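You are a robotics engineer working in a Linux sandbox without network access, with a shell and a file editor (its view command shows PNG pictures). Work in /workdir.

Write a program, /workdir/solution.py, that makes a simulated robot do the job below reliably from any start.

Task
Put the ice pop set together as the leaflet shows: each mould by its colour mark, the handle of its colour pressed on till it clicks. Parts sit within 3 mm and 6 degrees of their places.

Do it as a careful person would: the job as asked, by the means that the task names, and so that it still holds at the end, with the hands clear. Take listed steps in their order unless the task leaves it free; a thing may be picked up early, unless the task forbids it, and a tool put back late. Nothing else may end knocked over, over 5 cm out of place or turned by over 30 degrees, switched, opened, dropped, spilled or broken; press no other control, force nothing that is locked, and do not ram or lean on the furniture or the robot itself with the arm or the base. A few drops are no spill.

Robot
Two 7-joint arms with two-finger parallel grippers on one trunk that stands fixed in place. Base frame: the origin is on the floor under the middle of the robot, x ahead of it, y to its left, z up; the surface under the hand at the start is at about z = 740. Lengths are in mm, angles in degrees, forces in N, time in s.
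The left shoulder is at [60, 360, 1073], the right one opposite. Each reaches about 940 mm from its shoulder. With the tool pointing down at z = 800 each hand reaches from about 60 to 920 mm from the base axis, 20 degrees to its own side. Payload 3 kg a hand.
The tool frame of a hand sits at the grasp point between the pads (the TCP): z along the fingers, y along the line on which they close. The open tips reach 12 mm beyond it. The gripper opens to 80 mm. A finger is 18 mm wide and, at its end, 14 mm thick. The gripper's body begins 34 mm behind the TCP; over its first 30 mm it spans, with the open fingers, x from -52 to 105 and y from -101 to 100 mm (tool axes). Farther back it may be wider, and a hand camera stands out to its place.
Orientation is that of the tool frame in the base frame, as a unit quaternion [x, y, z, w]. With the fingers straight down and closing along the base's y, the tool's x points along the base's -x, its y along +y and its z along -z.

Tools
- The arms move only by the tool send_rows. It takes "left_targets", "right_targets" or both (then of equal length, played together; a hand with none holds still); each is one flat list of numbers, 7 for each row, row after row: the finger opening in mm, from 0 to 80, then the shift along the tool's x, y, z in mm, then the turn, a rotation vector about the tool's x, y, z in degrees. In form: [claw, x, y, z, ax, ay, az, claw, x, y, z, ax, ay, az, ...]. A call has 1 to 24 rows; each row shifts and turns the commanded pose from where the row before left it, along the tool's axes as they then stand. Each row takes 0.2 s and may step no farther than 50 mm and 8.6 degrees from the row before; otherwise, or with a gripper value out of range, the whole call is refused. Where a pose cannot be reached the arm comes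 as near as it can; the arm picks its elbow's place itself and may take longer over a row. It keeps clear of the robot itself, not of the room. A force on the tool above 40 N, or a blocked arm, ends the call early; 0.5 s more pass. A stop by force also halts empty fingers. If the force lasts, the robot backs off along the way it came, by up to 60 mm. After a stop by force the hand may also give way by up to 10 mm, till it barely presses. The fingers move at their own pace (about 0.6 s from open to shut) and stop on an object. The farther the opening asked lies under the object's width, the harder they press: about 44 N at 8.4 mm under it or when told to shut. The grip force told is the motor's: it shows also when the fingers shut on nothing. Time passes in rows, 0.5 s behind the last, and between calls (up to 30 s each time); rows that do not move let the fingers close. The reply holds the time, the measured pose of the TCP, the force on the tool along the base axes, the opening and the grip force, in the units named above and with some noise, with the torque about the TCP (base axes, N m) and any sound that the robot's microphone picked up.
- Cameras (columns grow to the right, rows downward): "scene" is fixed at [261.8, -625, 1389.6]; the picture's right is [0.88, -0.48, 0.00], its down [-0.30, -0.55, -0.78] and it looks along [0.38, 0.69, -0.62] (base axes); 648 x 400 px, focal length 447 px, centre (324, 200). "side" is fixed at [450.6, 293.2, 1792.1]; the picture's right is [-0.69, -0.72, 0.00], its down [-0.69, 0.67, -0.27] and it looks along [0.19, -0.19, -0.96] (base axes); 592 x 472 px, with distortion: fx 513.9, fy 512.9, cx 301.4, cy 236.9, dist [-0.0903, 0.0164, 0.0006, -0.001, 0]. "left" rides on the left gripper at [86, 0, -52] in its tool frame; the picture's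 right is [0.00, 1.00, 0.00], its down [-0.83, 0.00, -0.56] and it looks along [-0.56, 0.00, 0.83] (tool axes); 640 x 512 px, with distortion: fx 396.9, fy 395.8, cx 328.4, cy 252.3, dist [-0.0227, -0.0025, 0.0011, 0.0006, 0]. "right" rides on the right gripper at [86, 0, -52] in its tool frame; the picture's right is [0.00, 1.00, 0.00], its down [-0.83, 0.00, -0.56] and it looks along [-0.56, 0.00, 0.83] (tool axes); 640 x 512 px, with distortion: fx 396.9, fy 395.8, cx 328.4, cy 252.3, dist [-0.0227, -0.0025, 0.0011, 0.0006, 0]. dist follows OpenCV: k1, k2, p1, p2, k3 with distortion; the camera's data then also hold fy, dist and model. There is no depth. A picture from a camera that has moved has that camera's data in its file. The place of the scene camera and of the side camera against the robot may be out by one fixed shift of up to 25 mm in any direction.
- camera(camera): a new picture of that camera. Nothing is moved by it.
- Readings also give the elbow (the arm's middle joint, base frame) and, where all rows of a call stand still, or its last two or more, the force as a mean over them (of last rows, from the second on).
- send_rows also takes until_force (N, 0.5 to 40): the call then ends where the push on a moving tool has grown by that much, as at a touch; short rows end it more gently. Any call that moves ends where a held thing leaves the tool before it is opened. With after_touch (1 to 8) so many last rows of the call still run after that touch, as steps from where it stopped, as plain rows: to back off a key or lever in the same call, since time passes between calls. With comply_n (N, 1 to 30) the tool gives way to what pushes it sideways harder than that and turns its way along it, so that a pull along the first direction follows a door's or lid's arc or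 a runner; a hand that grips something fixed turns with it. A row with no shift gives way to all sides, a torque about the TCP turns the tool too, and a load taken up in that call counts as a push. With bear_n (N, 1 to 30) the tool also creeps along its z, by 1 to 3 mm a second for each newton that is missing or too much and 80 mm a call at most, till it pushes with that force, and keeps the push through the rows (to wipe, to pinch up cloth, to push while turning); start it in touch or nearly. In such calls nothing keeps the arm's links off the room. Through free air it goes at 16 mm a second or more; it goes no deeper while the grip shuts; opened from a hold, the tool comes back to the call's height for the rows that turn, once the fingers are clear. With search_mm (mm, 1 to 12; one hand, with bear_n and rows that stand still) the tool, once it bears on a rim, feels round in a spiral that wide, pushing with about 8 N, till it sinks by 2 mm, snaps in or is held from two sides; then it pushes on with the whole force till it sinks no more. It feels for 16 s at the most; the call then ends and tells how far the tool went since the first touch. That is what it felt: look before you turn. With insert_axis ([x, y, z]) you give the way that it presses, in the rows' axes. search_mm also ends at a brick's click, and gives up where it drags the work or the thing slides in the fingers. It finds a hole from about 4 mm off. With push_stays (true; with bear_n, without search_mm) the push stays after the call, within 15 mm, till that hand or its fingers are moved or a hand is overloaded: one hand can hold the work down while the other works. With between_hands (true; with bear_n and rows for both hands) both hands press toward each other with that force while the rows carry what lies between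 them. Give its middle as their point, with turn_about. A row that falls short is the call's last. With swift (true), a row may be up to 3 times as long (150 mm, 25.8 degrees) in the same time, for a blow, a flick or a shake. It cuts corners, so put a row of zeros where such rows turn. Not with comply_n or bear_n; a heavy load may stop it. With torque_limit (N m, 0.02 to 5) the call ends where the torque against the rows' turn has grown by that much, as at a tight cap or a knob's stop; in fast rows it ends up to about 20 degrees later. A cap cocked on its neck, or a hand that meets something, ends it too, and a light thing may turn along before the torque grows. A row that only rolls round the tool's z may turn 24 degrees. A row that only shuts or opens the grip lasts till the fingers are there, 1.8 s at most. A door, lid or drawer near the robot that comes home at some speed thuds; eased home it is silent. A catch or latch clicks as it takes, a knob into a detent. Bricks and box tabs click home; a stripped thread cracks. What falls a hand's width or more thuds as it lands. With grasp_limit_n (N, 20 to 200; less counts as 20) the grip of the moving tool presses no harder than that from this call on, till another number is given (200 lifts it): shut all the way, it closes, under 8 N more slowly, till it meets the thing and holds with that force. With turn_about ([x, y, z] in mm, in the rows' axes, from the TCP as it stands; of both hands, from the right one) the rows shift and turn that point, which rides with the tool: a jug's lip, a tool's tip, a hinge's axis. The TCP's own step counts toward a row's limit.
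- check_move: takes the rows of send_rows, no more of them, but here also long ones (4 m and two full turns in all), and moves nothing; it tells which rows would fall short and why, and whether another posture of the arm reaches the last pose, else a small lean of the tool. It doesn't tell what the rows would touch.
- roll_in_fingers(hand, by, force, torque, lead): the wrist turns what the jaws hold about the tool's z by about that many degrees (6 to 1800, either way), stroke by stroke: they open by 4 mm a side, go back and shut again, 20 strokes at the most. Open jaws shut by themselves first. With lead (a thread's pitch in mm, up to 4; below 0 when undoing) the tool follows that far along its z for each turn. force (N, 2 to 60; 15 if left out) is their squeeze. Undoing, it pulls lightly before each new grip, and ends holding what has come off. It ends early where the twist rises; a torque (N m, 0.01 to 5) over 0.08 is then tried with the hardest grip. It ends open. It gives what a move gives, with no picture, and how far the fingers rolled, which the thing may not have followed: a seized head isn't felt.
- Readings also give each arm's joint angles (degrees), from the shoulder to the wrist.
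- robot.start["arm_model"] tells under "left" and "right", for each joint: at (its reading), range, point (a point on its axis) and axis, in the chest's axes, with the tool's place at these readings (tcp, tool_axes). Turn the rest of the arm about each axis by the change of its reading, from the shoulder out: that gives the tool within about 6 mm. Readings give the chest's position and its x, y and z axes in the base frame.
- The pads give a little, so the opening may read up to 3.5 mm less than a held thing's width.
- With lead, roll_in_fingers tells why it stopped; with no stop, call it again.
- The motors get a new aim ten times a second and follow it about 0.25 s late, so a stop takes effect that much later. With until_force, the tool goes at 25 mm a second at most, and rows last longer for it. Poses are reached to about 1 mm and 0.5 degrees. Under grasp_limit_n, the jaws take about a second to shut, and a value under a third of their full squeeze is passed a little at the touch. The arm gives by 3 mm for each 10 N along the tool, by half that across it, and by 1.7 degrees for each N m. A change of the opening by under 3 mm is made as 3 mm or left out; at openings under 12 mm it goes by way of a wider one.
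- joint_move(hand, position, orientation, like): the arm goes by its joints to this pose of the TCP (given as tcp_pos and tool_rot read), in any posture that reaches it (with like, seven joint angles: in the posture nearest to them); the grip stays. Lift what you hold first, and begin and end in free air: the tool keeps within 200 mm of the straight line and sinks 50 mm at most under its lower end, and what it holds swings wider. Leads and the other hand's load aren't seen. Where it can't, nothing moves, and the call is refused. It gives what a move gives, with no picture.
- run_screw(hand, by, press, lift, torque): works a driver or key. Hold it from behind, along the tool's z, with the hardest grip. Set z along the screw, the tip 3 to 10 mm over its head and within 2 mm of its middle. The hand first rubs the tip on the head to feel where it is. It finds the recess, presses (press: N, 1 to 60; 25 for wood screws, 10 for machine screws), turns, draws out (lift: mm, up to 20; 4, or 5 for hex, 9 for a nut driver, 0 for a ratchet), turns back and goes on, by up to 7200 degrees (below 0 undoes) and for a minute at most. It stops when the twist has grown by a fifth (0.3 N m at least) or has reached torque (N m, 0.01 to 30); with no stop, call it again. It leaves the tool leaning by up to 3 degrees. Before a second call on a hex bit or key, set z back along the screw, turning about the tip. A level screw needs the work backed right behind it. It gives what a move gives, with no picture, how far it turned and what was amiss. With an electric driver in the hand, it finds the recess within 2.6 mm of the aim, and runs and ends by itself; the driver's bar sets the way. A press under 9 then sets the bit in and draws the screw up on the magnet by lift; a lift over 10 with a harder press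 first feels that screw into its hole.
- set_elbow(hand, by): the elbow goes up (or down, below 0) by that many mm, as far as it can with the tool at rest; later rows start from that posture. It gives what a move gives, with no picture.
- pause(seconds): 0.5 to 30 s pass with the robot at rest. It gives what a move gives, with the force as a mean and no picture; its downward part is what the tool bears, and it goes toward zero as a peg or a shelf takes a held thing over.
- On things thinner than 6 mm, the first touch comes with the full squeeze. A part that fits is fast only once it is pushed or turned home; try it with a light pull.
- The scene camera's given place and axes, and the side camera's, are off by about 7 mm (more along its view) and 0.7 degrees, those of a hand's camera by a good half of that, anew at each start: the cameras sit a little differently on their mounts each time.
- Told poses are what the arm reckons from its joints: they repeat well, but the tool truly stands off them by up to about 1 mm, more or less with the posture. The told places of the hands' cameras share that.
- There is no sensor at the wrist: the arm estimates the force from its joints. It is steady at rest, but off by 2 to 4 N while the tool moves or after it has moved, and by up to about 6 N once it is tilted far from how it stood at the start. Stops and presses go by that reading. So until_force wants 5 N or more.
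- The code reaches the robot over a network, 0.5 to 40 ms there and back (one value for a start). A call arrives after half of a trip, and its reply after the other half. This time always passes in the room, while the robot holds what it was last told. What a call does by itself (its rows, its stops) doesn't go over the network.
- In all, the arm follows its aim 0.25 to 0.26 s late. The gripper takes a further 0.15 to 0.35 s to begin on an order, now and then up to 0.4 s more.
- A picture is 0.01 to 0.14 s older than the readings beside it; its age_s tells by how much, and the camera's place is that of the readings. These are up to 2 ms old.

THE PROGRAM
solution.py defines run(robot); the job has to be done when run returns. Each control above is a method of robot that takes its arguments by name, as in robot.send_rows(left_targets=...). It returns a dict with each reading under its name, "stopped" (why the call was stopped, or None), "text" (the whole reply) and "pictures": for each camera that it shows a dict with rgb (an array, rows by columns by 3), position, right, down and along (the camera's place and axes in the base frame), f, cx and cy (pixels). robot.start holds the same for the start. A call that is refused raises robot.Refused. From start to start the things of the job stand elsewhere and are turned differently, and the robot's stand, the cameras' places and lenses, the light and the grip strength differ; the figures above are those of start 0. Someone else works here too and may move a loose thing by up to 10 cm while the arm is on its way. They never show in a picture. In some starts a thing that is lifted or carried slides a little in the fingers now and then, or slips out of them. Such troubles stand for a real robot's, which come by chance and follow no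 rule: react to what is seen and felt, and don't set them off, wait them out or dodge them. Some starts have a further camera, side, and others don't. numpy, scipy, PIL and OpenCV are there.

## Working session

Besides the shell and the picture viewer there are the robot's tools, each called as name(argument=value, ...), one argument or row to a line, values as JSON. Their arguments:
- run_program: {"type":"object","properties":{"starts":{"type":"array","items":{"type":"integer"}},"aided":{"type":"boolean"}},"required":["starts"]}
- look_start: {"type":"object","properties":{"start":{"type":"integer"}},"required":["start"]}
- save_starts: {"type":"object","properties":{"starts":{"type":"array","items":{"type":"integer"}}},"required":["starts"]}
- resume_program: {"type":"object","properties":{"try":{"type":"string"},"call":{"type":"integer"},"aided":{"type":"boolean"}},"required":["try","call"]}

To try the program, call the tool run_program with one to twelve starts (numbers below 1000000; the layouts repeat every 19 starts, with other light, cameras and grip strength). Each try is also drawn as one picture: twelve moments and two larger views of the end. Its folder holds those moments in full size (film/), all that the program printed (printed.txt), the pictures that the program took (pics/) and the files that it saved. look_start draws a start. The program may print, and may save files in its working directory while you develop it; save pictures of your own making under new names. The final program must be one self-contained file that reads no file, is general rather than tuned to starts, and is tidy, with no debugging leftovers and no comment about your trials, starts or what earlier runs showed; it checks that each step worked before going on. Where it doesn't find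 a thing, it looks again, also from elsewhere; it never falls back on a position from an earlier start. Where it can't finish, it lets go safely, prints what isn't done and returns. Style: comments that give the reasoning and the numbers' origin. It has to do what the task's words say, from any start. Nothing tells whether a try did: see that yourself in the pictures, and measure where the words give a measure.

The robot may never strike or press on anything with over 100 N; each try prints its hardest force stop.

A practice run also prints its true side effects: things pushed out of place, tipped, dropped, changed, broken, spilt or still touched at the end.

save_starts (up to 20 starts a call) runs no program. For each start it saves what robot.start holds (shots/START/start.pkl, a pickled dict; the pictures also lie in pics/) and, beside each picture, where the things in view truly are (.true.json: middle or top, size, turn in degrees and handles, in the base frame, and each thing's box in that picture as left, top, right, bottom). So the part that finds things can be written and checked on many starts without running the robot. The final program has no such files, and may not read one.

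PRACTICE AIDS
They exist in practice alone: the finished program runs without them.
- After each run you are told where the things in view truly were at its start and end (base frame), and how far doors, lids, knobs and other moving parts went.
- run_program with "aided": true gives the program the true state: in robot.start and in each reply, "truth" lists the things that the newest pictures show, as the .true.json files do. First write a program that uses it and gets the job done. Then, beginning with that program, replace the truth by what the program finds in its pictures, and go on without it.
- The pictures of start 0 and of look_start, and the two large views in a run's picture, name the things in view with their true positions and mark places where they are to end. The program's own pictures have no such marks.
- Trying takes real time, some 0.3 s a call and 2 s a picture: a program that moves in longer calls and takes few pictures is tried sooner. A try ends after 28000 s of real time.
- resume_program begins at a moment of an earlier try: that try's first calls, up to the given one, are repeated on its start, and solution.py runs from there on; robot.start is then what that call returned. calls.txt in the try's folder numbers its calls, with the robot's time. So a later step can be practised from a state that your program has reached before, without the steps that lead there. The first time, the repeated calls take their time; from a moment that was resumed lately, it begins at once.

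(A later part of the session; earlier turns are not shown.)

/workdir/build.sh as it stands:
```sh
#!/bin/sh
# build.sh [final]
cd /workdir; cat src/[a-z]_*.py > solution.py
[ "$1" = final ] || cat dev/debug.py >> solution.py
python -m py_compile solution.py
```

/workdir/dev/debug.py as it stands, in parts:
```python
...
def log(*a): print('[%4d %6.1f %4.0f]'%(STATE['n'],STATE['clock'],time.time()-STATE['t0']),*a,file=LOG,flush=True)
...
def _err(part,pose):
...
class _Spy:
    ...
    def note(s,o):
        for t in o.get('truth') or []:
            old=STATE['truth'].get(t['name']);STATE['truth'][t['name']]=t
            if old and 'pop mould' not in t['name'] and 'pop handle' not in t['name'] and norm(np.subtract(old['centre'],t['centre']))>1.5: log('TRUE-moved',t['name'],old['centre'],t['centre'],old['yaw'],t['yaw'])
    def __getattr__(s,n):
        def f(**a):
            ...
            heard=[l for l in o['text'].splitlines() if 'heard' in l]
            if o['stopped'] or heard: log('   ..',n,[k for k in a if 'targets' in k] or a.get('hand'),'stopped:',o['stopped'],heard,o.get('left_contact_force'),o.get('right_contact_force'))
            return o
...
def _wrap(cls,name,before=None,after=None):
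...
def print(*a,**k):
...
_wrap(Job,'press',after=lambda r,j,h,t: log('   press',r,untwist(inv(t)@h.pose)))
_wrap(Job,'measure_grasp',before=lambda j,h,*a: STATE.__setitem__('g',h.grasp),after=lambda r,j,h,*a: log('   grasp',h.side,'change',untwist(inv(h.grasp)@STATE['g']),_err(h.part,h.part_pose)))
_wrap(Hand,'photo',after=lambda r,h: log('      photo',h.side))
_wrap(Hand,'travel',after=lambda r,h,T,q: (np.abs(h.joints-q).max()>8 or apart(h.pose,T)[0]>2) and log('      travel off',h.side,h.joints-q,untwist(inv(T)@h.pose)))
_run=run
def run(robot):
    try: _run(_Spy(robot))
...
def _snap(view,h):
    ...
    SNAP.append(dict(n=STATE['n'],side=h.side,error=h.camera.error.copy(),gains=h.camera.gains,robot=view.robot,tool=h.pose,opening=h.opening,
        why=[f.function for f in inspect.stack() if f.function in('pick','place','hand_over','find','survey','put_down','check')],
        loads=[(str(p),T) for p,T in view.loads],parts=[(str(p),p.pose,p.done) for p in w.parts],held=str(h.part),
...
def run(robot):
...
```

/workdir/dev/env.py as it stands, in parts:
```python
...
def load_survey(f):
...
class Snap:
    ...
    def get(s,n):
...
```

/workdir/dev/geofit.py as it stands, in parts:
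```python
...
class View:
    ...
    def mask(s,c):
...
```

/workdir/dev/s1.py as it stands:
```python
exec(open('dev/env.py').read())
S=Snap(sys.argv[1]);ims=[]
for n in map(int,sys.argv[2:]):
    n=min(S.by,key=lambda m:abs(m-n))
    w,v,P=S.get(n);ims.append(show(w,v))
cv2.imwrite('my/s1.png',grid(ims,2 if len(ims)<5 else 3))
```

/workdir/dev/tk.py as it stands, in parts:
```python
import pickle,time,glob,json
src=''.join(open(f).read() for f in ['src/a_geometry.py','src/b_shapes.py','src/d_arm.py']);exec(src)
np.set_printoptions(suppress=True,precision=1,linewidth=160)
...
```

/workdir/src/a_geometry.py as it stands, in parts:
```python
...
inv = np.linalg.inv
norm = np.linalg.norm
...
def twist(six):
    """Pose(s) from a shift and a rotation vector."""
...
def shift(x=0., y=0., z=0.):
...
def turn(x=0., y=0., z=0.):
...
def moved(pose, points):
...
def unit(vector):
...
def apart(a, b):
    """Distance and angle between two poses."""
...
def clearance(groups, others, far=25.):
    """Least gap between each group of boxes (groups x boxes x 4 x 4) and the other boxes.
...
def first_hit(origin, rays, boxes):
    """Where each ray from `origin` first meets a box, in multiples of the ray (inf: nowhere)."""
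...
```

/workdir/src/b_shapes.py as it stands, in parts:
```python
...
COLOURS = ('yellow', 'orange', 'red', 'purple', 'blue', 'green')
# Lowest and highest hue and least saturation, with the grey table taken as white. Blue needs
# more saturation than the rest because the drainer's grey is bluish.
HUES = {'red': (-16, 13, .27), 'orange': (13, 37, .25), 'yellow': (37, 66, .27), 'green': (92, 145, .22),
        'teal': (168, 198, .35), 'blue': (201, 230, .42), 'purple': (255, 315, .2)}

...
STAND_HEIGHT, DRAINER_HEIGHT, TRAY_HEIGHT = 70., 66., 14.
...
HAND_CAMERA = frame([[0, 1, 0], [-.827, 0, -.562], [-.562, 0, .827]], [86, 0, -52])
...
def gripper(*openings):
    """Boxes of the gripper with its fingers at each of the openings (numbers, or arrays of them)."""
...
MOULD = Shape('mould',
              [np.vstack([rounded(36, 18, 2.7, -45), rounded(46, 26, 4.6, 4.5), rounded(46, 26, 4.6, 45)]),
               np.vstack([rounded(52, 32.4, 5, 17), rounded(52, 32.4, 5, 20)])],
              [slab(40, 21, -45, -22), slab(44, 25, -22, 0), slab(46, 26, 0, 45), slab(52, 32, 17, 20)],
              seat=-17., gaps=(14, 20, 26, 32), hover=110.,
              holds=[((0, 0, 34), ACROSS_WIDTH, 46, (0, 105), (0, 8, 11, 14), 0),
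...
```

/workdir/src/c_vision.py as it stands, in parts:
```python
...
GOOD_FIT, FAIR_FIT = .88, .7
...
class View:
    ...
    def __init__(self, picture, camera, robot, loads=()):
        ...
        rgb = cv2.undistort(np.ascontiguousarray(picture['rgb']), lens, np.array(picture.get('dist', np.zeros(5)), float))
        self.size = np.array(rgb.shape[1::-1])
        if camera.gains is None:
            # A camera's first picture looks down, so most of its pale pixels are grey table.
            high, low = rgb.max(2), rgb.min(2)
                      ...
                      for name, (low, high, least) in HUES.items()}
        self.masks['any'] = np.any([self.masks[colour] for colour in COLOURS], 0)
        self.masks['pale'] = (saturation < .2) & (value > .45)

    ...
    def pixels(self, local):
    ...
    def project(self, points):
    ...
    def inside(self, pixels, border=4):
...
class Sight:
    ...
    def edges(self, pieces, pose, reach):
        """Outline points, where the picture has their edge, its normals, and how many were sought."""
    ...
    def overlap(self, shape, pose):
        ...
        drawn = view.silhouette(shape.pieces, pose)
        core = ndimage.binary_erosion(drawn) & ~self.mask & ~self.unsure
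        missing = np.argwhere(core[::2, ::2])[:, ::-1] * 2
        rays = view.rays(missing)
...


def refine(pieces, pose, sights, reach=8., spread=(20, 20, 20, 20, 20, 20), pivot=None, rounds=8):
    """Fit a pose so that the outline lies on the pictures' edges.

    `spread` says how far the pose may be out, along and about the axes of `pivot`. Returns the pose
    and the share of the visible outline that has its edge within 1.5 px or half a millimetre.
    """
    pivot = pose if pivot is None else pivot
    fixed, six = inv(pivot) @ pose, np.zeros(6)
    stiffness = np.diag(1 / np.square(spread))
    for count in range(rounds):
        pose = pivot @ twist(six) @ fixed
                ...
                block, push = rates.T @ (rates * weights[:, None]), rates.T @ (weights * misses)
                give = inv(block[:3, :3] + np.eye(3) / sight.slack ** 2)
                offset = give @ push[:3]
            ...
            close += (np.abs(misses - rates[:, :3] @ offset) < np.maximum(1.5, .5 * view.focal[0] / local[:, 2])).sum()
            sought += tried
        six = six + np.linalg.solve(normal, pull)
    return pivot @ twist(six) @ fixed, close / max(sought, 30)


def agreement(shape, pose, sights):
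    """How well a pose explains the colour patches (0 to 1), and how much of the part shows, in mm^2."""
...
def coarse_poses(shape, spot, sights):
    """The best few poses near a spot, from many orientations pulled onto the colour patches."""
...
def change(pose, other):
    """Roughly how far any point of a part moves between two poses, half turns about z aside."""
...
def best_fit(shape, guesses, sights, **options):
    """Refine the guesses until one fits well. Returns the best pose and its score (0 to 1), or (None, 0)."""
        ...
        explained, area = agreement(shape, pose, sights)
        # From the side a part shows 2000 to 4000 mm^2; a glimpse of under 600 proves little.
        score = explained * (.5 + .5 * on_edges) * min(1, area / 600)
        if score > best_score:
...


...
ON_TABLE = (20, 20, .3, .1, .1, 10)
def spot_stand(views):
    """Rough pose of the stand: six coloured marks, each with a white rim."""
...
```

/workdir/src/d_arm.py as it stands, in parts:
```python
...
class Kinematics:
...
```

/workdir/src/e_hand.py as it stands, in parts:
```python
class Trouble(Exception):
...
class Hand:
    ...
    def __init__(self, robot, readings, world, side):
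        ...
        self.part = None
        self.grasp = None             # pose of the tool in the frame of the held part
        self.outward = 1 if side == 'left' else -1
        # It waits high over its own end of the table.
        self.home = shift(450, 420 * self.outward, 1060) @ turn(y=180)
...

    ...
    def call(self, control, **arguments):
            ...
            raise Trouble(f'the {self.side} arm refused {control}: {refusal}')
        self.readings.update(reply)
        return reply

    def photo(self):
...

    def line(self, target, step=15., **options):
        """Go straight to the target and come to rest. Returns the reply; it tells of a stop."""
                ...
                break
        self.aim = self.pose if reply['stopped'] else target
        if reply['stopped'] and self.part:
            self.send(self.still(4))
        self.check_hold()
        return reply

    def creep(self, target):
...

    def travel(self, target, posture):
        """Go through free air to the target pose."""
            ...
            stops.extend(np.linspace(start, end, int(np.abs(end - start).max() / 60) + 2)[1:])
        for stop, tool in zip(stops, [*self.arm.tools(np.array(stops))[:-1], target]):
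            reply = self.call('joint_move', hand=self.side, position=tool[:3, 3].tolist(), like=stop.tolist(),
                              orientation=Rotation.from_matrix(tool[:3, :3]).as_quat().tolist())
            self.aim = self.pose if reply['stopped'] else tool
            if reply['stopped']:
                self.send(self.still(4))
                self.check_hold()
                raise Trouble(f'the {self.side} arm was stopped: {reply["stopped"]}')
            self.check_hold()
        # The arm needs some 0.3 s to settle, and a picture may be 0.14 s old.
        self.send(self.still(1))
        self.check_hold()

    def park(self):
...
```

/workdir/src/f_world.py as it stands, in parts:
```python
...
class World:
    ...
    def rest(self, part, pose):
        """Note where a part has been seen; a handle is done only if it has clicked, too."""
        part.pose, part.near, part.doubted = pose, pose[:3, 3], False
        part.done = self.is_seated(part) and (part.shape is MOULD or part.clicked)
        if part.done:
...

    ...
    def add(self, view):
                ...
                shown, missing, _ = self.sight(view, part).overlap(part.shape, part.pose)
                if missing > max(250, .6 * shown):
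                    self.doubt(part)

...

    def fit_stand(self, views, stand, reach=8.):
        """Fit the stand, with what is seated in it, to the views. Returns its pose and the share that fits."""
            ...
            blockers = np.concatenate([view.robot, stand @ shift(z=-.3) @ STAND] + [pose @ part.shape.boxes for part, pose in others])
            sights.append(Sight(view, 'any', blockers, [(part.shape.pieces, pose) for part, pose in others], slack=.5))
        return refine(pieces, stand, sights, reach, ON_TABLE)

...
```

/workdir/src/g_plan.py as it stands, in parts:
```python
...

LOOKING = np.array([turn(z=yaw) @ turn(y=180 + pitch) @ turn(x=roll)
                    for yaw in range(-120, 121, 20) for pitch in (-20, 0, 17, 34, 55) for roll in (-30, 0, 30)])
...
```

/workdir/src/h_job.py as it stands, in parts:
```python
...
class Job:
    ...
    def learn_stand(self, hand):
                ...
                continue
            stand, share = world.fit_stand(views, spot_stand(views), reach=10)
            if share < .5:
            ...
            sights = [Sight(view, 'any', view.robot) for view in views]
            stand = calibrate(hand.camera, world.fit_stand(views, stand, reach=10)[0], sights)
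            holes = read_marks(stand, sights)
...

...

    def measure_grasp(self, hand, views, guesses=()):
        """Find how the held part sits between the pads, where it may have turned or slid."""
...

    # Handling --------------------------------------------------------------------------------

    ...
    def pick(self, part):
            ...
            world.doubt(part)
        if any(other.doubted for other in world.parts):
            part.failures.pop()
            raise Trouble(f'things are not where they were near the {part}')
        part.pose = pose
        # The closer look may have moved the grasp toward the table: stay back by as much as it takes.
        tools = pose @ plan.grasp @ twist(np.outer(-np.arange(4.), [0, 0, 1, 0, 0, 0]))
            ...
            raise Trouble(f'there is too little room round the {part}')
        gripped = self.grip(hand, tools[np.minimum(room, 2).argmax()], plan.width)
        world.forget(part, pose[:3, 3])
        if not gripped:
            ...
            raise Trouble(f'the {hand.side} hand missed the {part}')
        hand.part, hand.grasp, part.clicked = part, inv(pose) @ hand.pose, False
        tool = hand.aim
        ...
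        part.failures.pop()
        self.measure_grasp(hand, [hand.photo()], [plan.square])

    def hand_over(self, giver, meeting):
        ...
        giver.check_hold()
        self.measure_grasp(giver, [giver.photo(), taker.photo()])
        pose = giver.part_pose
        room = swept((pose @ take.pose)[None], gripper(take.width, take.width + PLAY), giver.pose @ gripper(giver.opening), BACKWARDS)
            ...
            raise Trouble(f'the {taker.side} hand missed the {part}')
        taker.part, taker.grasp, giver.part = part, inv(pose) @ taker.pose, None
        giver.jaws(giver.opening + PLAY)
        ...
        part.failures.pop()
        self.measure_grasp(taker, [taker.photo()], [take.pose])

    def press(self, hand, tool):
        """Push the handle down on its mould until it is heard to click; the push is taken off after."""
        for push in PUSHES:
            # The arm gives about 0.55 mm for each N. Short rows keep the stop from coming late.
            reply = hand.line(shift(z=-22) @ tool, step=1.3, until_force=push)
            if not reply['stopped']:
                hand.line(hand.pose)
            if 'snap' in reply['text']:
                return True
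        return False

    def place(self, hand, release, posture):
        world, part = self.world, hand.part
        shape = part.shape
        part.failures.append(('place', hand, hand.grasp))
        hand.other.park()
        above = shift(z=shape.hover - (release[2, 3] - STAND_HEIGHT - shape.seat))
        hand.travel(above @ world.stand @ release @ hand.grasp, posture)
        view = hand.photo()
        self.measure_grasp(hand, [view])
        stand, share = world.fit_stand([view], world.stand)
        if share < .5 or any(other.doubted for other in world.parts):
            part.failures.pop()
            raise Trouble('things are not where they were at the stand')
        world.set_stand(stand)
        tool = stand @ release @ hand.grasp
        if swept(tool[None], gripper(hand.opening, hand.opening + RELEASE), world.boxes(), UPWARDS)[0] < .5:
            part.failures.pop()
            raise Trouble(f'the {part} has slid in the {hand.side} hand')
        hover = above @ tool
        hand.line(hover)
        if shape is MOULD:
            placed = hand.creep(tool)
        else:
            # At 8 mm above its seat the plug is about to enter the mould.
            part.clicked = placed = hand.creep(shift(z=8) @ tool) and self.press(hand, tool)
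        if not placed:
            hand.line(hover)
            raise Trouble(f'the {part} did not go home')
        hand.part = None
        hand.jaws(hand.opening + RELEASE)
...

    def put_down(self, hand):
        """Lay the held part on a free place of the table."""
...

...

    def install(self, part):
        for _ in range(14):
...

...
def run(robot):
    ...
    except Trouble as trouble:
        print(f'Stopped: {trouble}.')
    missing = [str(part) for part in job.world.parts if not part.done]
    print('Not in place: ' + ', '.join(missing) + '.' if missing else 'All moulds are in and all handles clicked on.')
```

```bash
cd /workdir && cp -r src /workdir/dev/src_v7 && python - <<'EOF'
import re
def sub(f,a,b):
    s=open(f).read();assert s.count(a)==1,(f,a,s.count(a));open(f,'w').write(s.replace(a,b))
B,C,E,F,G,H=['src/'+n for n in('b_shapes.py','c_vision.py','e_hand.py','f_world.py','g_plan.py','h_job.py')]
sub(B,"""# Lowest and highest hue and least saturation, with the grey table taken as white. Blue needs
# more saturation than the rest because the drainer's grey is bluish.
HUES = {'red': (-16, 13, .27), 'orange': (13, 37, .25), 'yellow': (37, 66, .27), 'green': (92, 145, .22),
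        'teal': (168, 198, .35), 'blue': (201, 230, .42), 'purple': (255, 315, .2)}""",
"""# Lowest and highest hue and least saturation, with the grey table taken as white. Gloss pales the
# parts, so the limits lie just above the saturation of the cream leaflet and the white stand.
HUES = {'red': (-16, 13, .24), 'orange': (13, 37, .25), 'yellow': (37, 66, .27), 'green': (101, 145, .18),
        'teal': (168, 198, .35), 'blue': (201, 234, .22), 'purple': (255, 315, .18)}""")
sub(C,"""        self.masks['any'] =""","""        # The drainer's grey is bluish, but its chroma stays under 8 %.
        self.masks['blue'] &= (saturation > .42) | (saturation * value > .1)
        self.masks['dark'] = value < .12
        self.masks['any'] =""")
sub(C,"""        self.size = np.array(rgb.shape[1::-1])
""","""        self.size = np.array(rgb.shape[1::-1])
        self.firmness = np.zeros((3, 3))      # how firmly a fit to the stand has fixed its place
""")
sub(C,"""        core = ndimage.binary_erosion(drawn) & ~self.mask & ~self.unsure
""","""        # Deep shadow tells nothing, nor does a gleam that has the colour all round it.
        filled = self.mask.astype(np.uint8)
        cv2.drawContours(filled, cv2.findContours(filled, cv2.RETR_EXTERNAL, cv2.CHAIN_APPROX_SIMPLE)[0], -1, 1, cv2.FILLED)
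        core = ndimage.binary_erosion(drawn) & (filled == 0) & ~self.unsure & ~view.masks['dark']
""")
sub(C,"""pivot=None, rounds=8):
    \"\"\"Fit a pose so that the outline lies on the pictures' edges.

    `spread` says how far the pose may be out, along and about the axes of `pivot`. Returns the pose
    and the share of the visible outline that has its edge within 1.5 px or half a millimetre.
    \"\"\"""","""pivot=None, anchor=False):
    \"\"\"Fit a pose so that the outline lies on the pictures' edges.

    `spread` says how far the pose may be out, along and about the axes of `pivot`. With `anchor`
    each view is then moved to agree with it, so that later fits are measured from this thing.
    Returns the pose and the share of the visible outline that has its edge within 1.5 px or 0.5 mm.
    \"\"\"""")
sub(C,"""    stiffness = np.diag(1 / np.square(spread))
    for count in range(rounds):""","""    stiffness, axes = np.diag(1 / np.square(spread)), pivot[:3, :3]
    for count in range(8):""")
sub(C,"""give = inv(block[:3, :3] + np.eye(3) / sight.slack ** 2)""","""give = inv(block[:3, :3] + np.eye(3) / sight.slack ** 2 + axes.T @ view.firmness @ axes)""")
sub(C,"""            sought += tried
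""","""            sought += tried
            if anchor and count == 7:
                view.told, view.firmness = shift(*-axes @ offset) @ view.told, axes @ block[:3, :3] @ axes.T
""")
sub(C,"""a glimpse of under 600 proves little.
        score = explained * (.5 + .5 * on_edges) * min(1, area / 600)""","""a glimpse of under 400 proves little.
        score = explained * (.5 + .5 * on_edges) * min(1, area / 400)""")

# hand
sub(E,"""        self.grasp = None             # pose of the tool in the frame of the held part
""","""        self.grasp = None             # pose of the tool in the frame of the held part
        self.snapped = False          # a click has been heard in one of its calls
""")
sub(E,"""        self.readings.update(reply)
""","""        self.readings.update(reply)
        self.snapped |= 'snap' in reply['text']
""")
sub(E,"""        for stop, tool in zip(stops, [*self.arm.tools(np.array(stops))[:-1], target]):
            reply = self.call('joint_move', hand=self.side, position=tool[:3, 3].tolist(), like=stop.tolist(),
                              orientation=Rotation.from_matrix(tool[:3, :3]).as_quat().tolist())
            self.aim = self.pose if reply['stopped'] else tool
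            if reply['stopped']:
                self.send(self.still(4))
                self.check_hold()
                raise Trouble(f'the {self.side} arm was stopped: {reply["stopped"]}')
            self.check_hold()
        # The arm needs some 0.3 s to settle, and a picture may be 0.14 s old.
        self.send(self.still(1))
        self.check_hold()
""","""        for stop, tool in zip(stops, [*self.arm.tools(np.array(stops))[:-1], target]):
            self.leg(tool, stop)
        # The arm needs some 0.3 s to settle, and a picture may be 0.14 s old.
        self.send(self.still(1))
        self.check_hold()
        if apart(self.pose, target)[0] > 5:
            self.aim = self.pose
            raise Trouble(f'the {self.side} arm fell short')
""")
sub(E,"""    def travel(self, target, posture):""","""    def leg(self, target, posture):
        \"\"\"One leg of a route: by the joints or, if the robot finds no such way, by rows along the same path.\"\"\"
        try:
            reply = self.call('joint_move', hand=self.side, position=target[:3, 3].tolist(), like=posture.tolist(),
                              orientation=Rotation.from_matrix(target[:3, :3]).as_quat().tolist())
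        except Trouble:
            for tool in [*self.arm.tools(np.linspace(self.joints, posture, 6)[1:-1]), target]:
                reply = self.line(tool)
                if reply['stopped']:
                    break
        self.arrive(reply, target)
        if reply['stopped']:
            raise Trouble(f'the {self.side} arm was stopped: {reply["stopped"]}')

    def travel(self, target, posture):""")
sub(E,"""        self.aim = self.pose if reply['stopped'] else target
        if reply['stopped'] and self.part:
            self.send(self.still(4))
        self.check_hold()
        return reply
""","""        self.arrive(reply, target)
        return reply
""")
sub(E,"""    def line(self, target,""","""    def arrive(self, reply, target):
        \"\"\"Note where a move has left the commanded pose. After a stop, emptied jaws get time to shut.\"\"\"
        self.aim = self.pose if reply['stopped'] else target
        if reply['stopped'] and self.part:
            self.send(self.still(4))
        self.check_hold()

    def line(self, target,""")

# world
sub(F,"""        part.pose, part.near, part.doubted = pose, pose[:3, 3], False
""","""        if part.pose is None or change(pose, part.pose) > 8:
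            part.failures = [failure for failure in part.failures if failure[0] != 'pick']
        part.pose, part.near, part.doubted = pose, pose[:3, 3], False
""")
sub(F,"missing > max(250, .6 * shown)","missing > max(300, shown)")
sub(F,"def fit_stand(self, views, stand, reach=8.):","def fit_stand(self, views, stand, anchor=False):")
sub(F,"for part, pose in others], slack=.5))\n        return refine(pieces, stand, sights, reach, ON_TABLE)","for part, pose in others]))\n        return refine(pieces, stand, sights, 10, ON_TABLE, anchor=anchor)")

# plan
s=open(G).read();k=s.index('LOOKING = ')
open(G,'w').write(s[:k]+'''# Turns of the tool for pictures from above, and for pictures from the side.
LOOKING = np.array([turn(z=yaw) @ turn(y=180 + pitch) @ turn(x=roll)
                    for yaw in range(-120, 121, 20) for pitch in (-20, 0, 17, 34, 55) for roll in (-30, 0, 30)])
WATCHING = np.array([turn(z=yaw) @ turn(y=180 + pitch) @ turn(x=roll)
                     for yaw in range(-150, 151, 15) for pitch in (-8, -20, -32, -44) for roll in (-20, 0, 20)])


def viewpoints(hand, turns, spot, distance, around):
    """For each turn of the tool: its pose and the arm's posture with the camera aimed at the spot,
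    the cost of that, and the direction of sight."""
    # The fingers fill the picture's lower corners, so the spot is put a little above the middle.
    cameras = turns @ HAND_CAMERA
    ways = cameras[:, :3, :3] @ unit(np.array([0, -.12, 1]))
    tools = turns.copy()
    tools[:, :3, 3] = spot - ways * distance - cameras[:, :3, 3]
    postures, costs = hand.options([tools], around)
    costs += np.where(clearance(hand.arm.boxes(postures, hand.load()), around, 20) >= 20, 0, np.inf)
    return tools, postures, costs, ways


def hidden_shares(tools, costs, points, blockers):
    """For each tool pose that can be taken: the share of the points that its camera cannot see."""
    origins = (tools @ HAND_CAMERA)[:, :3, 3]
    return np.array([np.mean(first_hit(origin, points - origin, blockers) < .97) if np.isfinite(cost) else 1.
                     for origin, cost in zip(origins, costs)])


def plan_look(hand, points, distance, earlier, roll):
    """Cost, tool pose and posture for a picture of the points from another side than the earlier
    views; with `roll`, also with the camera turned another way."""
    spot = points.mean(0)
    tools, postures, costs, ways = viewpoints(hand, LOOKING, spot, distance, hand.obstacles())
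    costs += np.maximum(0, np.degrees(np.arccos(-ways[:, 2])) - (35 if earlier else 15)) / 15
    costs += 2 * hidden_shares(tools, costs, points, hand.world.fixtures())
    for view in earlier:
        before = unit(spot - view.pose[:3, 3])
        costs += np.maximum(0, 45 - np.degrees(np.arccos(np.clip(ways @ before, -1, 1)))) / 25
        costs += roll * np.maximum(0, 100 - apart(view.pose, tools @ HAND_CAMERA)[1]) / 25
    best = costs.argmin()
    return costs[best], tools[best], postures[best]


def plan_watch(hand, low):
    """Tool pose and posture from which the other hand sees the held part and the stand, and stays
    clear of this hand on its way down to the tool pose `low`; or None.

    A part can slide and swing only across the jaws' line, which the holding hand's own camera sees
    edge on. So the other one looks along that line as nearly as it can.
    """
    world, part = hand.world, hand.part
    down = hand.arm.solve(low[None], hand.joints[None], ease=0, rounds=12)[0][0]
    arm = hand.arm.boxes(np.linspace(hand.joints, down, 3), np.concatenate([hand.load(), gripper(80.)]))
    spot = (hand.part_pose[:3, 3] + world.seat(part)[:3, 3]) / 2
    plans = []
    for distance in (270, 340):
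        tools, postures, costs, ways = viewpoints(hand.other, WATCHING, spot, distance, np.concatenate([world.boxes(), *arm]))
        costs += 4 * np.maximum(0, .8 - np.abs(ways @ hand.pose[:3, 1])) + distance / 200
        costs += 3 * hidden_shares(tools, costs, moved(hand.part_pose, part.shape.points[:30]), hand.pose @ gripper(hand.opening))
        # Seen more flatly than 25 degrees, the marks on the stand shrink to a few pixels.
        costs += 5 * np.maximum(0, .42 + ways[:, 2])
        plans.append((costs.min(), tools[costs.argmin()], postures[costs.argmin()]))
    cost, tool, posture = min(plans, key=lambda plan: plan[0])
    return (tool, posture) if np.isfinite(cost) else None
''')

# job
sub(H,"spot_stand(views), reach=10)","spot_stand(views))")
sub(H,"world.fit_stand(views, stand, reach=10)[0]","world.fit_stand(views, stand)[0]")
s=open(H).read();a=s.index("    def measure_grasp");b=s.index("    # Handling ---")
s=s[:a]+'''    def measure_grasp(self, hand, views, slack):
        """Find how the held part sits between the pads. Returns whether it was seen clearly."""
        part, tool = hand.part, hand.pose
        sights = [self.world.sight(view, part, slack) for view in views]
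        # The pads keep it centred and square; it can slide along them and swing about their line.
        guesses = [tool @ twist([x, 0, z, 0, swing, 0]) @ inv(hand.grasp) for x, z, swing in (
            (0, 0, 0), (0, 6, 0), (6, 0, 0), (-6, 0, 0), (0, -6, 0), (0, 0, 15), (0, 0, -15), (0, 0, 35), (0, 0, -35))]
        pose, score = best_fit(part.shape, guesses, sights, reach=18, spread=(6, 1.5, 6, 2, 12, 2), pivot=tool)
        if score < FAIR_FIT:
            found = best_fit(part.shape, coarse_poses(part.shape, hand.part_pose[:3, 3], sights), sights, reach=15)
            pose, score = max((pose, score), found, key=lambda fit: fit[1])
        if score > FAIR_FIT:
            hand.grasp = inv(pose) @ tool
            for view in views:
                view.loads = [(part, pose)]
        return score > FAIR_FIT

    def check_grasp(self, hand):
        """One view tells the swing badly, so it changes the grasp only if the part is not as expected."""
        view = hand.photo()
        if agreement(hand.part.shape, hand.part_pose, [self.world.sight(view, hand.part)])[0] < FAIR_FIT:
            self.measure_grasp(hand, [view], slack=.5)

'''+s[b:]
open(H,'w').write(s)
sub(H,"""        if any(other.doubted for other in world.parts):
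            part.failures.pop()
            raise Trouble(f'things are not where they were near the {part}')
""","""        if any(other.doubted for other in world.parts):
            if not part.doubted:
                part.failures.pop()
            raise Trouble(f'things are not where they were near the {part}')
""")
sub(H,"""        gripped = self.grip(hand, tools[np.minimum(room, 2).argmax()], plan.width)
""","""        back = np.minimum(room, 2).argmax()
        gripped = self.grip(hand, tools[back], plan.width)
""")
sub(H,"part, inv(pose) @ hand.pose, False","part, plan.square @ shift(z=-back), False")
sub(H,"self.measure_grasp(hand, [hand.photo()], [plan.square])","self.check_grasp(hand)")
sub(H,"""        self.measure_grasp(giver, [giver.photo(), taker.photo()])
""","""        views = [giver.photo(), taker.photo()]
        # The taker's own view says best where the part is for its fingers.
        views[1].firmness = np.eye(3) * 10
        if not self.measure_grasp(giver, views, slack=1.5):
            raise Trouble(f'the {part} is not seen clearly in the {giver.side} hand')
""")
sub(H,"part, inv(pose) @ taker.pose, None","part, take.pose, None")
sub(H,"self.measure_grasp(taker, [taker.photo()], [take.pose])","self.check_grasp(taker)")
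s=open(H).read();a=s.index("    def press");b=s.index("    def put_down")
s=s[:a]+'''    def press(self, hand, tool):
        """Push the handle down on its mould until it is heard to click; the push is taken off after."""
        hand.snapped = False
        # At 8 mm above its seat the plug is about to enter the mould.
        for push in PUSHES if hand.creep(shift(z=8) @ tool) else ():
            if not hand.snapped:
                # The arm gives about 0.55 mm for each N. Short rows keep the stop from coming late.
                hand.line(shift(z=-22) @ tool, step=1.3, until_force=push)
                hand.line(hand.pose)
        return hand.snapped

    def line_up(self, hand, release):
        """Over the stand, measure stand and held part in the same pictures, so that the errors of
        the arms drop out. Returns the hands that look on."""
        world, onlookers = self.world, [hand]
        watch = plan_watch(hand, world.stand @ release @ hand.grasp)
        if watch:
            hand.other.jaws(80)
            hand.other.travel(*watch)
            hand.check_hold()
            onlookers.append(hand.other)
        views = [onlooker.photo() for onlooker in onlookers]
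        stand, share = world.fit_stand(views, world.stand, anchor=True)
        if share < .5 or any(part.doubted for part in world.parts):
            raise Trouble('things are not where they were at the stand')
        world.set_stand(stand)
        if watch and not self.measure_grasp(hand, views, slack=1.5):
            raise Trouble(f'the {hand.part} is not seen clearly in the {hand.side} hand')
        return onlookers

    def place(self, hand, release, posture):
        world, part = self.world, hand.part
        shape = part.shape
        part.failures.append(('place', hand, hand.grasp))
        hand.other.park()
        above = shift(z=shape.hover - (release[2, 3] - STAND_HEIGHT - shape.seat))
        hand.travel(above @ world.stand @ release @ hand.grasp, posture)
        planned = hand.part_pose
        onlookers = self.line_up(hand, release)
        tool = world.stand @ release @ hand.grasp
        room = swept(tool[None], gripper(hand.opening, hand.opening + RELEASE), world.boxes(), UPWARDS)[0]
        if room < .5 or change(planned, hand.part_pose) > 15:
            part.failures.pop()
            raise Trouble(f'the {part} has slid in the {hand.side} hand')
        hover = above @ tool
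        hand.line(hover)
        if shape is MOULD:
            # From 40 mm above its seat it is through the stand's top, and a touch does not matter.
            placed = hand.creep(tool) or hand.part_pose[2, 3] - world.seat(part)[2, 3] < 40
        else:
            placed = part.clicked = self.press(hand, tool)
        if not placed:
            hand.line(hover)
            raise Trouble(f'the {part} did not go home')
        hand.part = None
        world.forget(part, world.seat(part)[:3, 3])
        part.pose = world.seat(part)
        hand.jaws(hand.opening + RELEASE)
        hand.line(hover)
        hand.jaws(80)
        sights = [world.sight(onlooker.photo(), part) for onlooker in onlookers]
        pose, score = best_fit(shape, [part.pose], sights, spread=(2, 2, 6, 3, 3, 3))
        if score > FAIR_FIT:
            world.rest(part, pose)
        if not part.done:
            world.doubt(part)
            raise Trouble(f'the {part} is not seen in its place')

'''+s[b:]
a=s.index("    def install");b=s.index("def run(robot)")
s=s[:a]+'''    def attempt(self, action, *arguments):
        try:
            action(*arguments)
        except Trouble as trouble:
            print(f'Trying anew: {trouble}.')

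    def install(self, part):
        # Without trouble a part takes up to four steps; the rest leaves room for several slips.
        for _ in range(24):
            if part.done and not part.doubted:
                return
            self.attempt(self.step, part)
        for _ in range(3):
            if self.holder(part):
                self.attempt(self.put_down, self.holder(part))

    def review(self):
        """Look at the stand from two sides; what is not seen in its place is sought again."""
        views = []
        for _ in range(2):
            views.append(self.look_at(self.world.stand[:3, 3] + [0, 0, 100], 330, views))
        self.look_again()

    def work(self):
        world = self.world
        self.survey()
        for _ in range(3):
            for part in world.parts:
                mould = world.parts[COLOURS.index(part.colour)]
                if part is mould or mould.done:
                    self.install(part)
            self.attempt(self.review)
            if all(part.done for part in world.parts):
                return


'''+s[b:]
s=s.replace("""        print(f'Stopped: {trouble}.')
""","""        print(f'Stopped: {trouble}.')
    for hand in job.hands + job.hands:
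        job.attempt(hand.park)
""")
open(H,'w').write(s)
D='dev/debug.py'
sub(D,"before=lambda j,h,*a: STATE.__setitem__('g',h.grasp),after=lambda r,j,h,*a: log('   grasp',h.side,","before=lambda j,h,*a,**k: STATE.__setitem__('g',h.grasp),after=lambda r,j,h,*a,**k: log('   grasp',r,h.side,")
sub(D,"_wrap(Hand,'photo',after=lambda r,h: log(","_wrap(None,'plan_watch',after=lambda r,h,l: log('   watch',None if r is None else ((r[0]@HAND_CAMERA)[:3,3],(r[0]@HAND_CAMERA)[:3,2].round(2).tolist(),'along jaws %.2f'%((r[0]@HAND_CAMERA)[:3,2]@h.pose[:3,1]))))\n_wrap(Job,'check_grasp',after=lambda r,j,h: log('   held',h.side,_err(h.part,h.part_pose)))\n_wrap(Hand,'photo',after=lambda r,h: log(")
sub(D,"'put_down','check')","'put_down','review')")
sub(D,"'stopped:',o['stopped'],heard","'stopped:',(o['stopped'] or '')[:75],heard")
sub(D,"        for t in o.get('truth') or []:\n","        for t in o.get('truth') or []:\n            STATE.setdefault('first',{}).setdefault(t['name'],t)\n")
EOF
./build.sh; grep -n "rounds=" src/c_vision.py; grep -n "hand.line(hand.pose)" -B6 src/h_job.py | head -20
```

```text
226-        hand.snapped = False
227-        # At 8 mm above its seat the plug is about to enter the mould.
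228-        for push in PUSHES if hand.creep(shift(z=8) @ tool) else ():
229-            if not hand.snapped:
230-                # The arm gives about 0.55 mm for each N. Short rows keep the stop from coming late.
231-                hand.line(shift(z=-22) @ tool, step=1.3, until_force=push)
232:                hand.line(hand.pose)
```

```bash
cd /workdir && cat > dev/t3.py <<'EOF'
exec(open('dev/env.py').read())
fix=pickle.load(open('my/fix.pkl','rb'));leaf=pickle.load(open('my/leaf.pkl','rb'));Q=[]
for f in sorted(fix)[int(sys.argv[1])::2]:
    V,cams,tr,st=load_survey(f);S,D,err,holes=fix[f];L=leaf[f]
    for s in cams: cams[s].error=err[s]
    w=World();w.stand,w.drainer,w.leaflet,w.holes,w.views=S,D,L,holes,V
    for v in V: v.number=0
    for p in w.parts:
        w.locate(p);k=tr[str(p)]
        if p.pose is None: print(f[9:16],p,'NONE',k['centre']);continue
        q=best_fit(p.shape,[p.pose],[w.sight(v,p) for v in V if v.inside(v.project(p.pose[None,:3,3]))[0]])[1];Q.append(q)
        tilt=np.degrees(np.arccos(p.pose[2,2]));e=p.pose[:3,3]-k['centre']
        if q<.85 or norm(e)>2.5 or abs(tilt-k['tilt'])>3: print(f[9:16],p,'q %.2f'%q,'err',e,'tilt %.0f/%d'%(tilt,k['tilt']),flush=True)
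print(np.percentile(Q,[0,10,50])*100)
EOF
export OMP_NUM_THREADS=1; python dev/t3.py 0 > /tmp/a0 2>&1 & python dev/t3.py 1 > /tmp/a1 2>&1; wait; cat /tmp/a0 /tmp/a1
cat > dev/t7.py <<'EOF'
exec(open('dev/env.py').read())
for run in sys.argv[1:]:
    start,rec=pickle.load(open(f'runs/{run}/rec.pkl','rb'));S=Snap(run);seen=set()
    for e in S.d:
        if e['why'][:1]==['place'] and e['held']!='None' and (e['held'],e['side']) not in seen:
            seen.add((e['held'],e['side']))
            w,v,P=S.get(e['n']);job=Job(SimpleNamespace(start=start));job.left.readings.update(rec[e['n']-2][1])
            for h in job.hands: h.world=w
            h=getattr(job,e['side']);h.part=P[e['held']];h.grasp=inv(v.loads[0][1])@h.pose
            t=time.time();r=plan_watch(h,shift(z=-h.part.shape.hover)@h.pose)
            print(run,e['held'],e['side'],None if r is None else ((r[0]@HAND_CAMERA)[:3,3],(r[0]@HAND_CAMERA)[:3,2].round(2).tolist(),'along %.2f'%((r[0]@HAND_CAMERA)[:3,2]@h.pose[:3,1]),r[1],h.other.route(r[1]) is not None),'%.1fs'%(time.time()-t))
EOF
python dev/t7.py 007_start7 007_start0 | sed 's/array//g'
```

```text
start1/ yellow mould q 0.90 err [ 0.8 -2.6  2.6] tilt 84/84
start15 orange mould q 0.91 err [1.2 1.2 1.9] tilt 84/84
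start15 purple mould q 0.88 err [1.8 1.7 1. ] tilt 83/84
start15 blue mould q 0.96 err [2.  1.8 1.6] tilt 84/84
start18 orange mould q 0.90 err [-0.9  2.1  1.7] tilt 85/84
start18 purple mould q 0.93 err [-0.8  1.9  1.9] tilt 83/84
start18 blue mould q 0.95 err [-0.8  2.6  1.7] tilt 83/84
start18 purple handle q 0.86 err [-1.5  2.2 -0.2] tilt 106/106
start4/ orange mould q 0.91 err [-0.1  1.2 -2.5] tilt 84/84
start4/ blue mould q 0.96 err [-0.3  1.5 -3. ] tilt 84/84
start9/ blue mould q 0.93 err [-1.1  1.6 -2.6] tilt 85/84
[85.8 90.8 94.2]
start17 red handle q 0.94 err [0.2 1.7 2. ] tilt 106/106
start17 blue handle q 0.96 err [1.3 1.9 1.2] tilt 0/0
start6/ blue mould q 0.94 err [-1.4  1.2 -2.3] tilt 85/84
start8/ red mould q 0.96 err [-0.  -0.1 -2.9] tilt 86/84
start8/ purple mould q 0.91 err [ 0.6  0.8 -2.3] tilt 84/84
start8/ blue mould q 0.95 err [ 0.1  0.4 -2.7] tilt 83/84
start8/ red handle q 0.97 err [ 0.9 -0.6  2.3] tilt 106/106
[87.9 91.7 94.5]
007_start7 yellow mould left (([ 769.6, -117.5, 1021.7]), [-0.65, 0.65, -0.4], 'along -0.88', ([  10.9,   43.8,   12.1,   62.6,   20.5,   88.3, -117.4]), True) 0.8s
007_start7 orange mould left (([ 811.7, -188. , 1006.4]), [-0.63, 0.69, -0.36], 'along -0.92', ([   1.8,   40.6,   12.6,   71.8,   28.4,   79.2, -140.3]), True) 0.8s
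007_start7 red mould left (([ 790.3, -204.3,  986.1]), [-0.46, 0.79, -0.4], 'along 0.86', ([   4.5,   43.6,   11.5,   68.6,   23.1,   79. , -113.1]), True) 0.8s
007_start7 purple mould left (([700.3, -81.9, 973.7]), [-0.43, 0.83, -0.36], 'along 0.85', ([  12.1,   27. ,   14.9,  101. ,   39.5,   50. , -129.7]), True) 0.8s
007_start7 blue mould left (([ 755.7, -127.8,  973.5]), [-0.43, 0.83, -0.36], 'along 0.84', ([   7.1,   33.1,   14.5,   91.1,   35.5,   56.2, -130.3]), True) 0.8s
007_start7 green mould left (([ 871.2, -168.7, 1061.4]), [-0.55, 0.64, -0.54], 'along -0.83', ([   6.4,   50.1,   12.1,   50.4,   19. ,   80.2, -135.5]), True) 0.8s
007_start7 yellow handle right (([ 666.5,  372.3, 1049.8]), [-0.28, -0.89, -0.36], 'along 0.87', ([  -4.4,   22. ,    3.5,   92. ,   28.2,   89.6, -102.9]), True) 0.8s
007_start7 red handle left (([ 480.8, -233. , 1049.5]), [0.63, 0.69, -0.36], 'along 0.93', ([ 18.7,  -9. ,  -1.2, 138.8,  51.5,  34.2, -58.1]), True) 0.9s
007_start7 purple handle right (([ 704.4,  418.6, 1049.9]), [-0.28, -0.89, -0.36], 'along 0.87', ([  -9. ,   30.3,    4.7,   79.2,   25.8,   95.2, -103.5]), True) 0.8s
007_start7 green handle right (([ 752.3,  278.5, 1017.3]), [-0.2, -0.91, -0.36], 'along 0.84', ([   0.1,   23.1,    8.5,   99.4,   40.6,   56.4, -129.3]), True) 0.9s
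007_start0 yellow mould right (([805.3, 350.8, 985.1]), [-0.46, -0.79, -0.4], 'along 0.89', ([  -5.4,   43.7,    8.9,   67.2,   21.8,   85.8, -122.9]), True) 0.9s
007_start0 orange mould left (([ 689.3, -158.2,  973. ]), [-0.04, 0.93, -0.36], 'along -0.87', ([  7.1,  35.3,  12.7,  86.4,  33.4,  64.6, -79.3]), True) 0.8s
007_start0 red mould left (([ 667.5, -227.1,  973.5]), [-0.04, 0.93, -0.36], 'along -0.87', ([  3.6,  28.2,   9.8,  96.5,  35.8,  65.7, -86.4]), True) 0.8s
007_start0 purple mould left (([ 678. , -114.5,  934.3]), [0.25, 0.95, -0.2], 'along 0.98', ([  6.9,  31.6,  20.4, 101.7,  52.1,  30.2, -95.2]), True) 0.9s
007_start0 blue mould left (([ 824.2, -154. ,  973.2]), [-0.43, 0.83, -0.36], 'along 0.65', ([   4.1,   45.3,   15.6,   71.2,   29.1,   64.5, -127. ]), True) 0.9s
007_start0 green mould left (([ 661.8, -242.3,  973.2]), [0.2, 0.91, -0.36], 'along -0.93', ([  2.4,  26.2,   9.5, 100.7,  40.5,  56.3, -79. ]), True) 0.9s
007_start0 yellow handle right (([ 535.3,  332.8, 1017.3]), [0.63, -0.69, -0.36], 'along -0.80', ([  5.4,   0.2,  -1.7, 131.4,  52.8,  41.5, -70.9]), True) 0.9s
007_start0 orange handle right (([ 419.9,  254.4, 1049.6]), [0.79, -0.5, -0.36], 'along -0.90', ([ 24.9, -20.9,  -6.9, 152.7,  47.2,  22.2, -43.3]), True) 0.9s
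007_start0 red handle right (([ 398.8,  185.6, 1048.5]), [0.79, -0.5, -0.36], 'along -0.90', ([ 32.7, -19.7,  -3.7, 153.4,  45.7,  15.5, -33. ]), True) 0.9s
007_start0 red handle left (([ 799.9, -171. , 1015.8]), [-0.63, 0.69, -0.36], 'along -0.80', ([   3.1,   38.2,   12.5,   74.6,   29.2,   78.1, -139.4]), True) 0.9s
007_start0 purple handle left (([ 846.4,  -85. , 1017.1]), [-0.43, 0.83, -0.36], 'along 0.65', ([  11. ,   56.3,   16.1,   46.6,   24.4,   73.4, -116. ]), True) 0.9s
007_start0 blue handle right (([ 570.9,  245.5, 1017. ]), [0.63, -0.69, -0.36], 'along -0.80', ([  9.4,   7.4,   3.9, 123.4,  52.2,  36. , -62.6]), True) 0.9s
007_start0 green handle right (([ 471.3,  189.1, 1049.1]), [0.69, -0.63, -0.36], 'along -0.84', ([ 22.5, -10.2,   4.6, 148.7,  -3.6,   4.3, -23.4]), True) 0.9s
```

```bash
cd /workdir
cat > dev/sum.sh <<'EOF'
#!/bin/sh
# sum.sh RUNPREFIX : troubles of each try
for d in runs/$1*; do echo "== $d $(tail -1 $d/log.txt | cut -c1-18) handovers $(grep -c HANDOVER $d/log.txt) finds $(grep -c FIND $d/log.txt)"; grep -E 'PRINT|PUTDOWN|REFUSED|TRUE-moved|Traceback|Error|travel off' $d/log.txt | sed -e 's/PRINT Trying anew: //' | awk '{sub(/ +[0-9.]+ +[0-9]+\]/,"]"); print}' | cut -c1-130 | head -${2:-14}; done
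EOF
chmod +x dev/sum.sh
```

```text
(no output)
```

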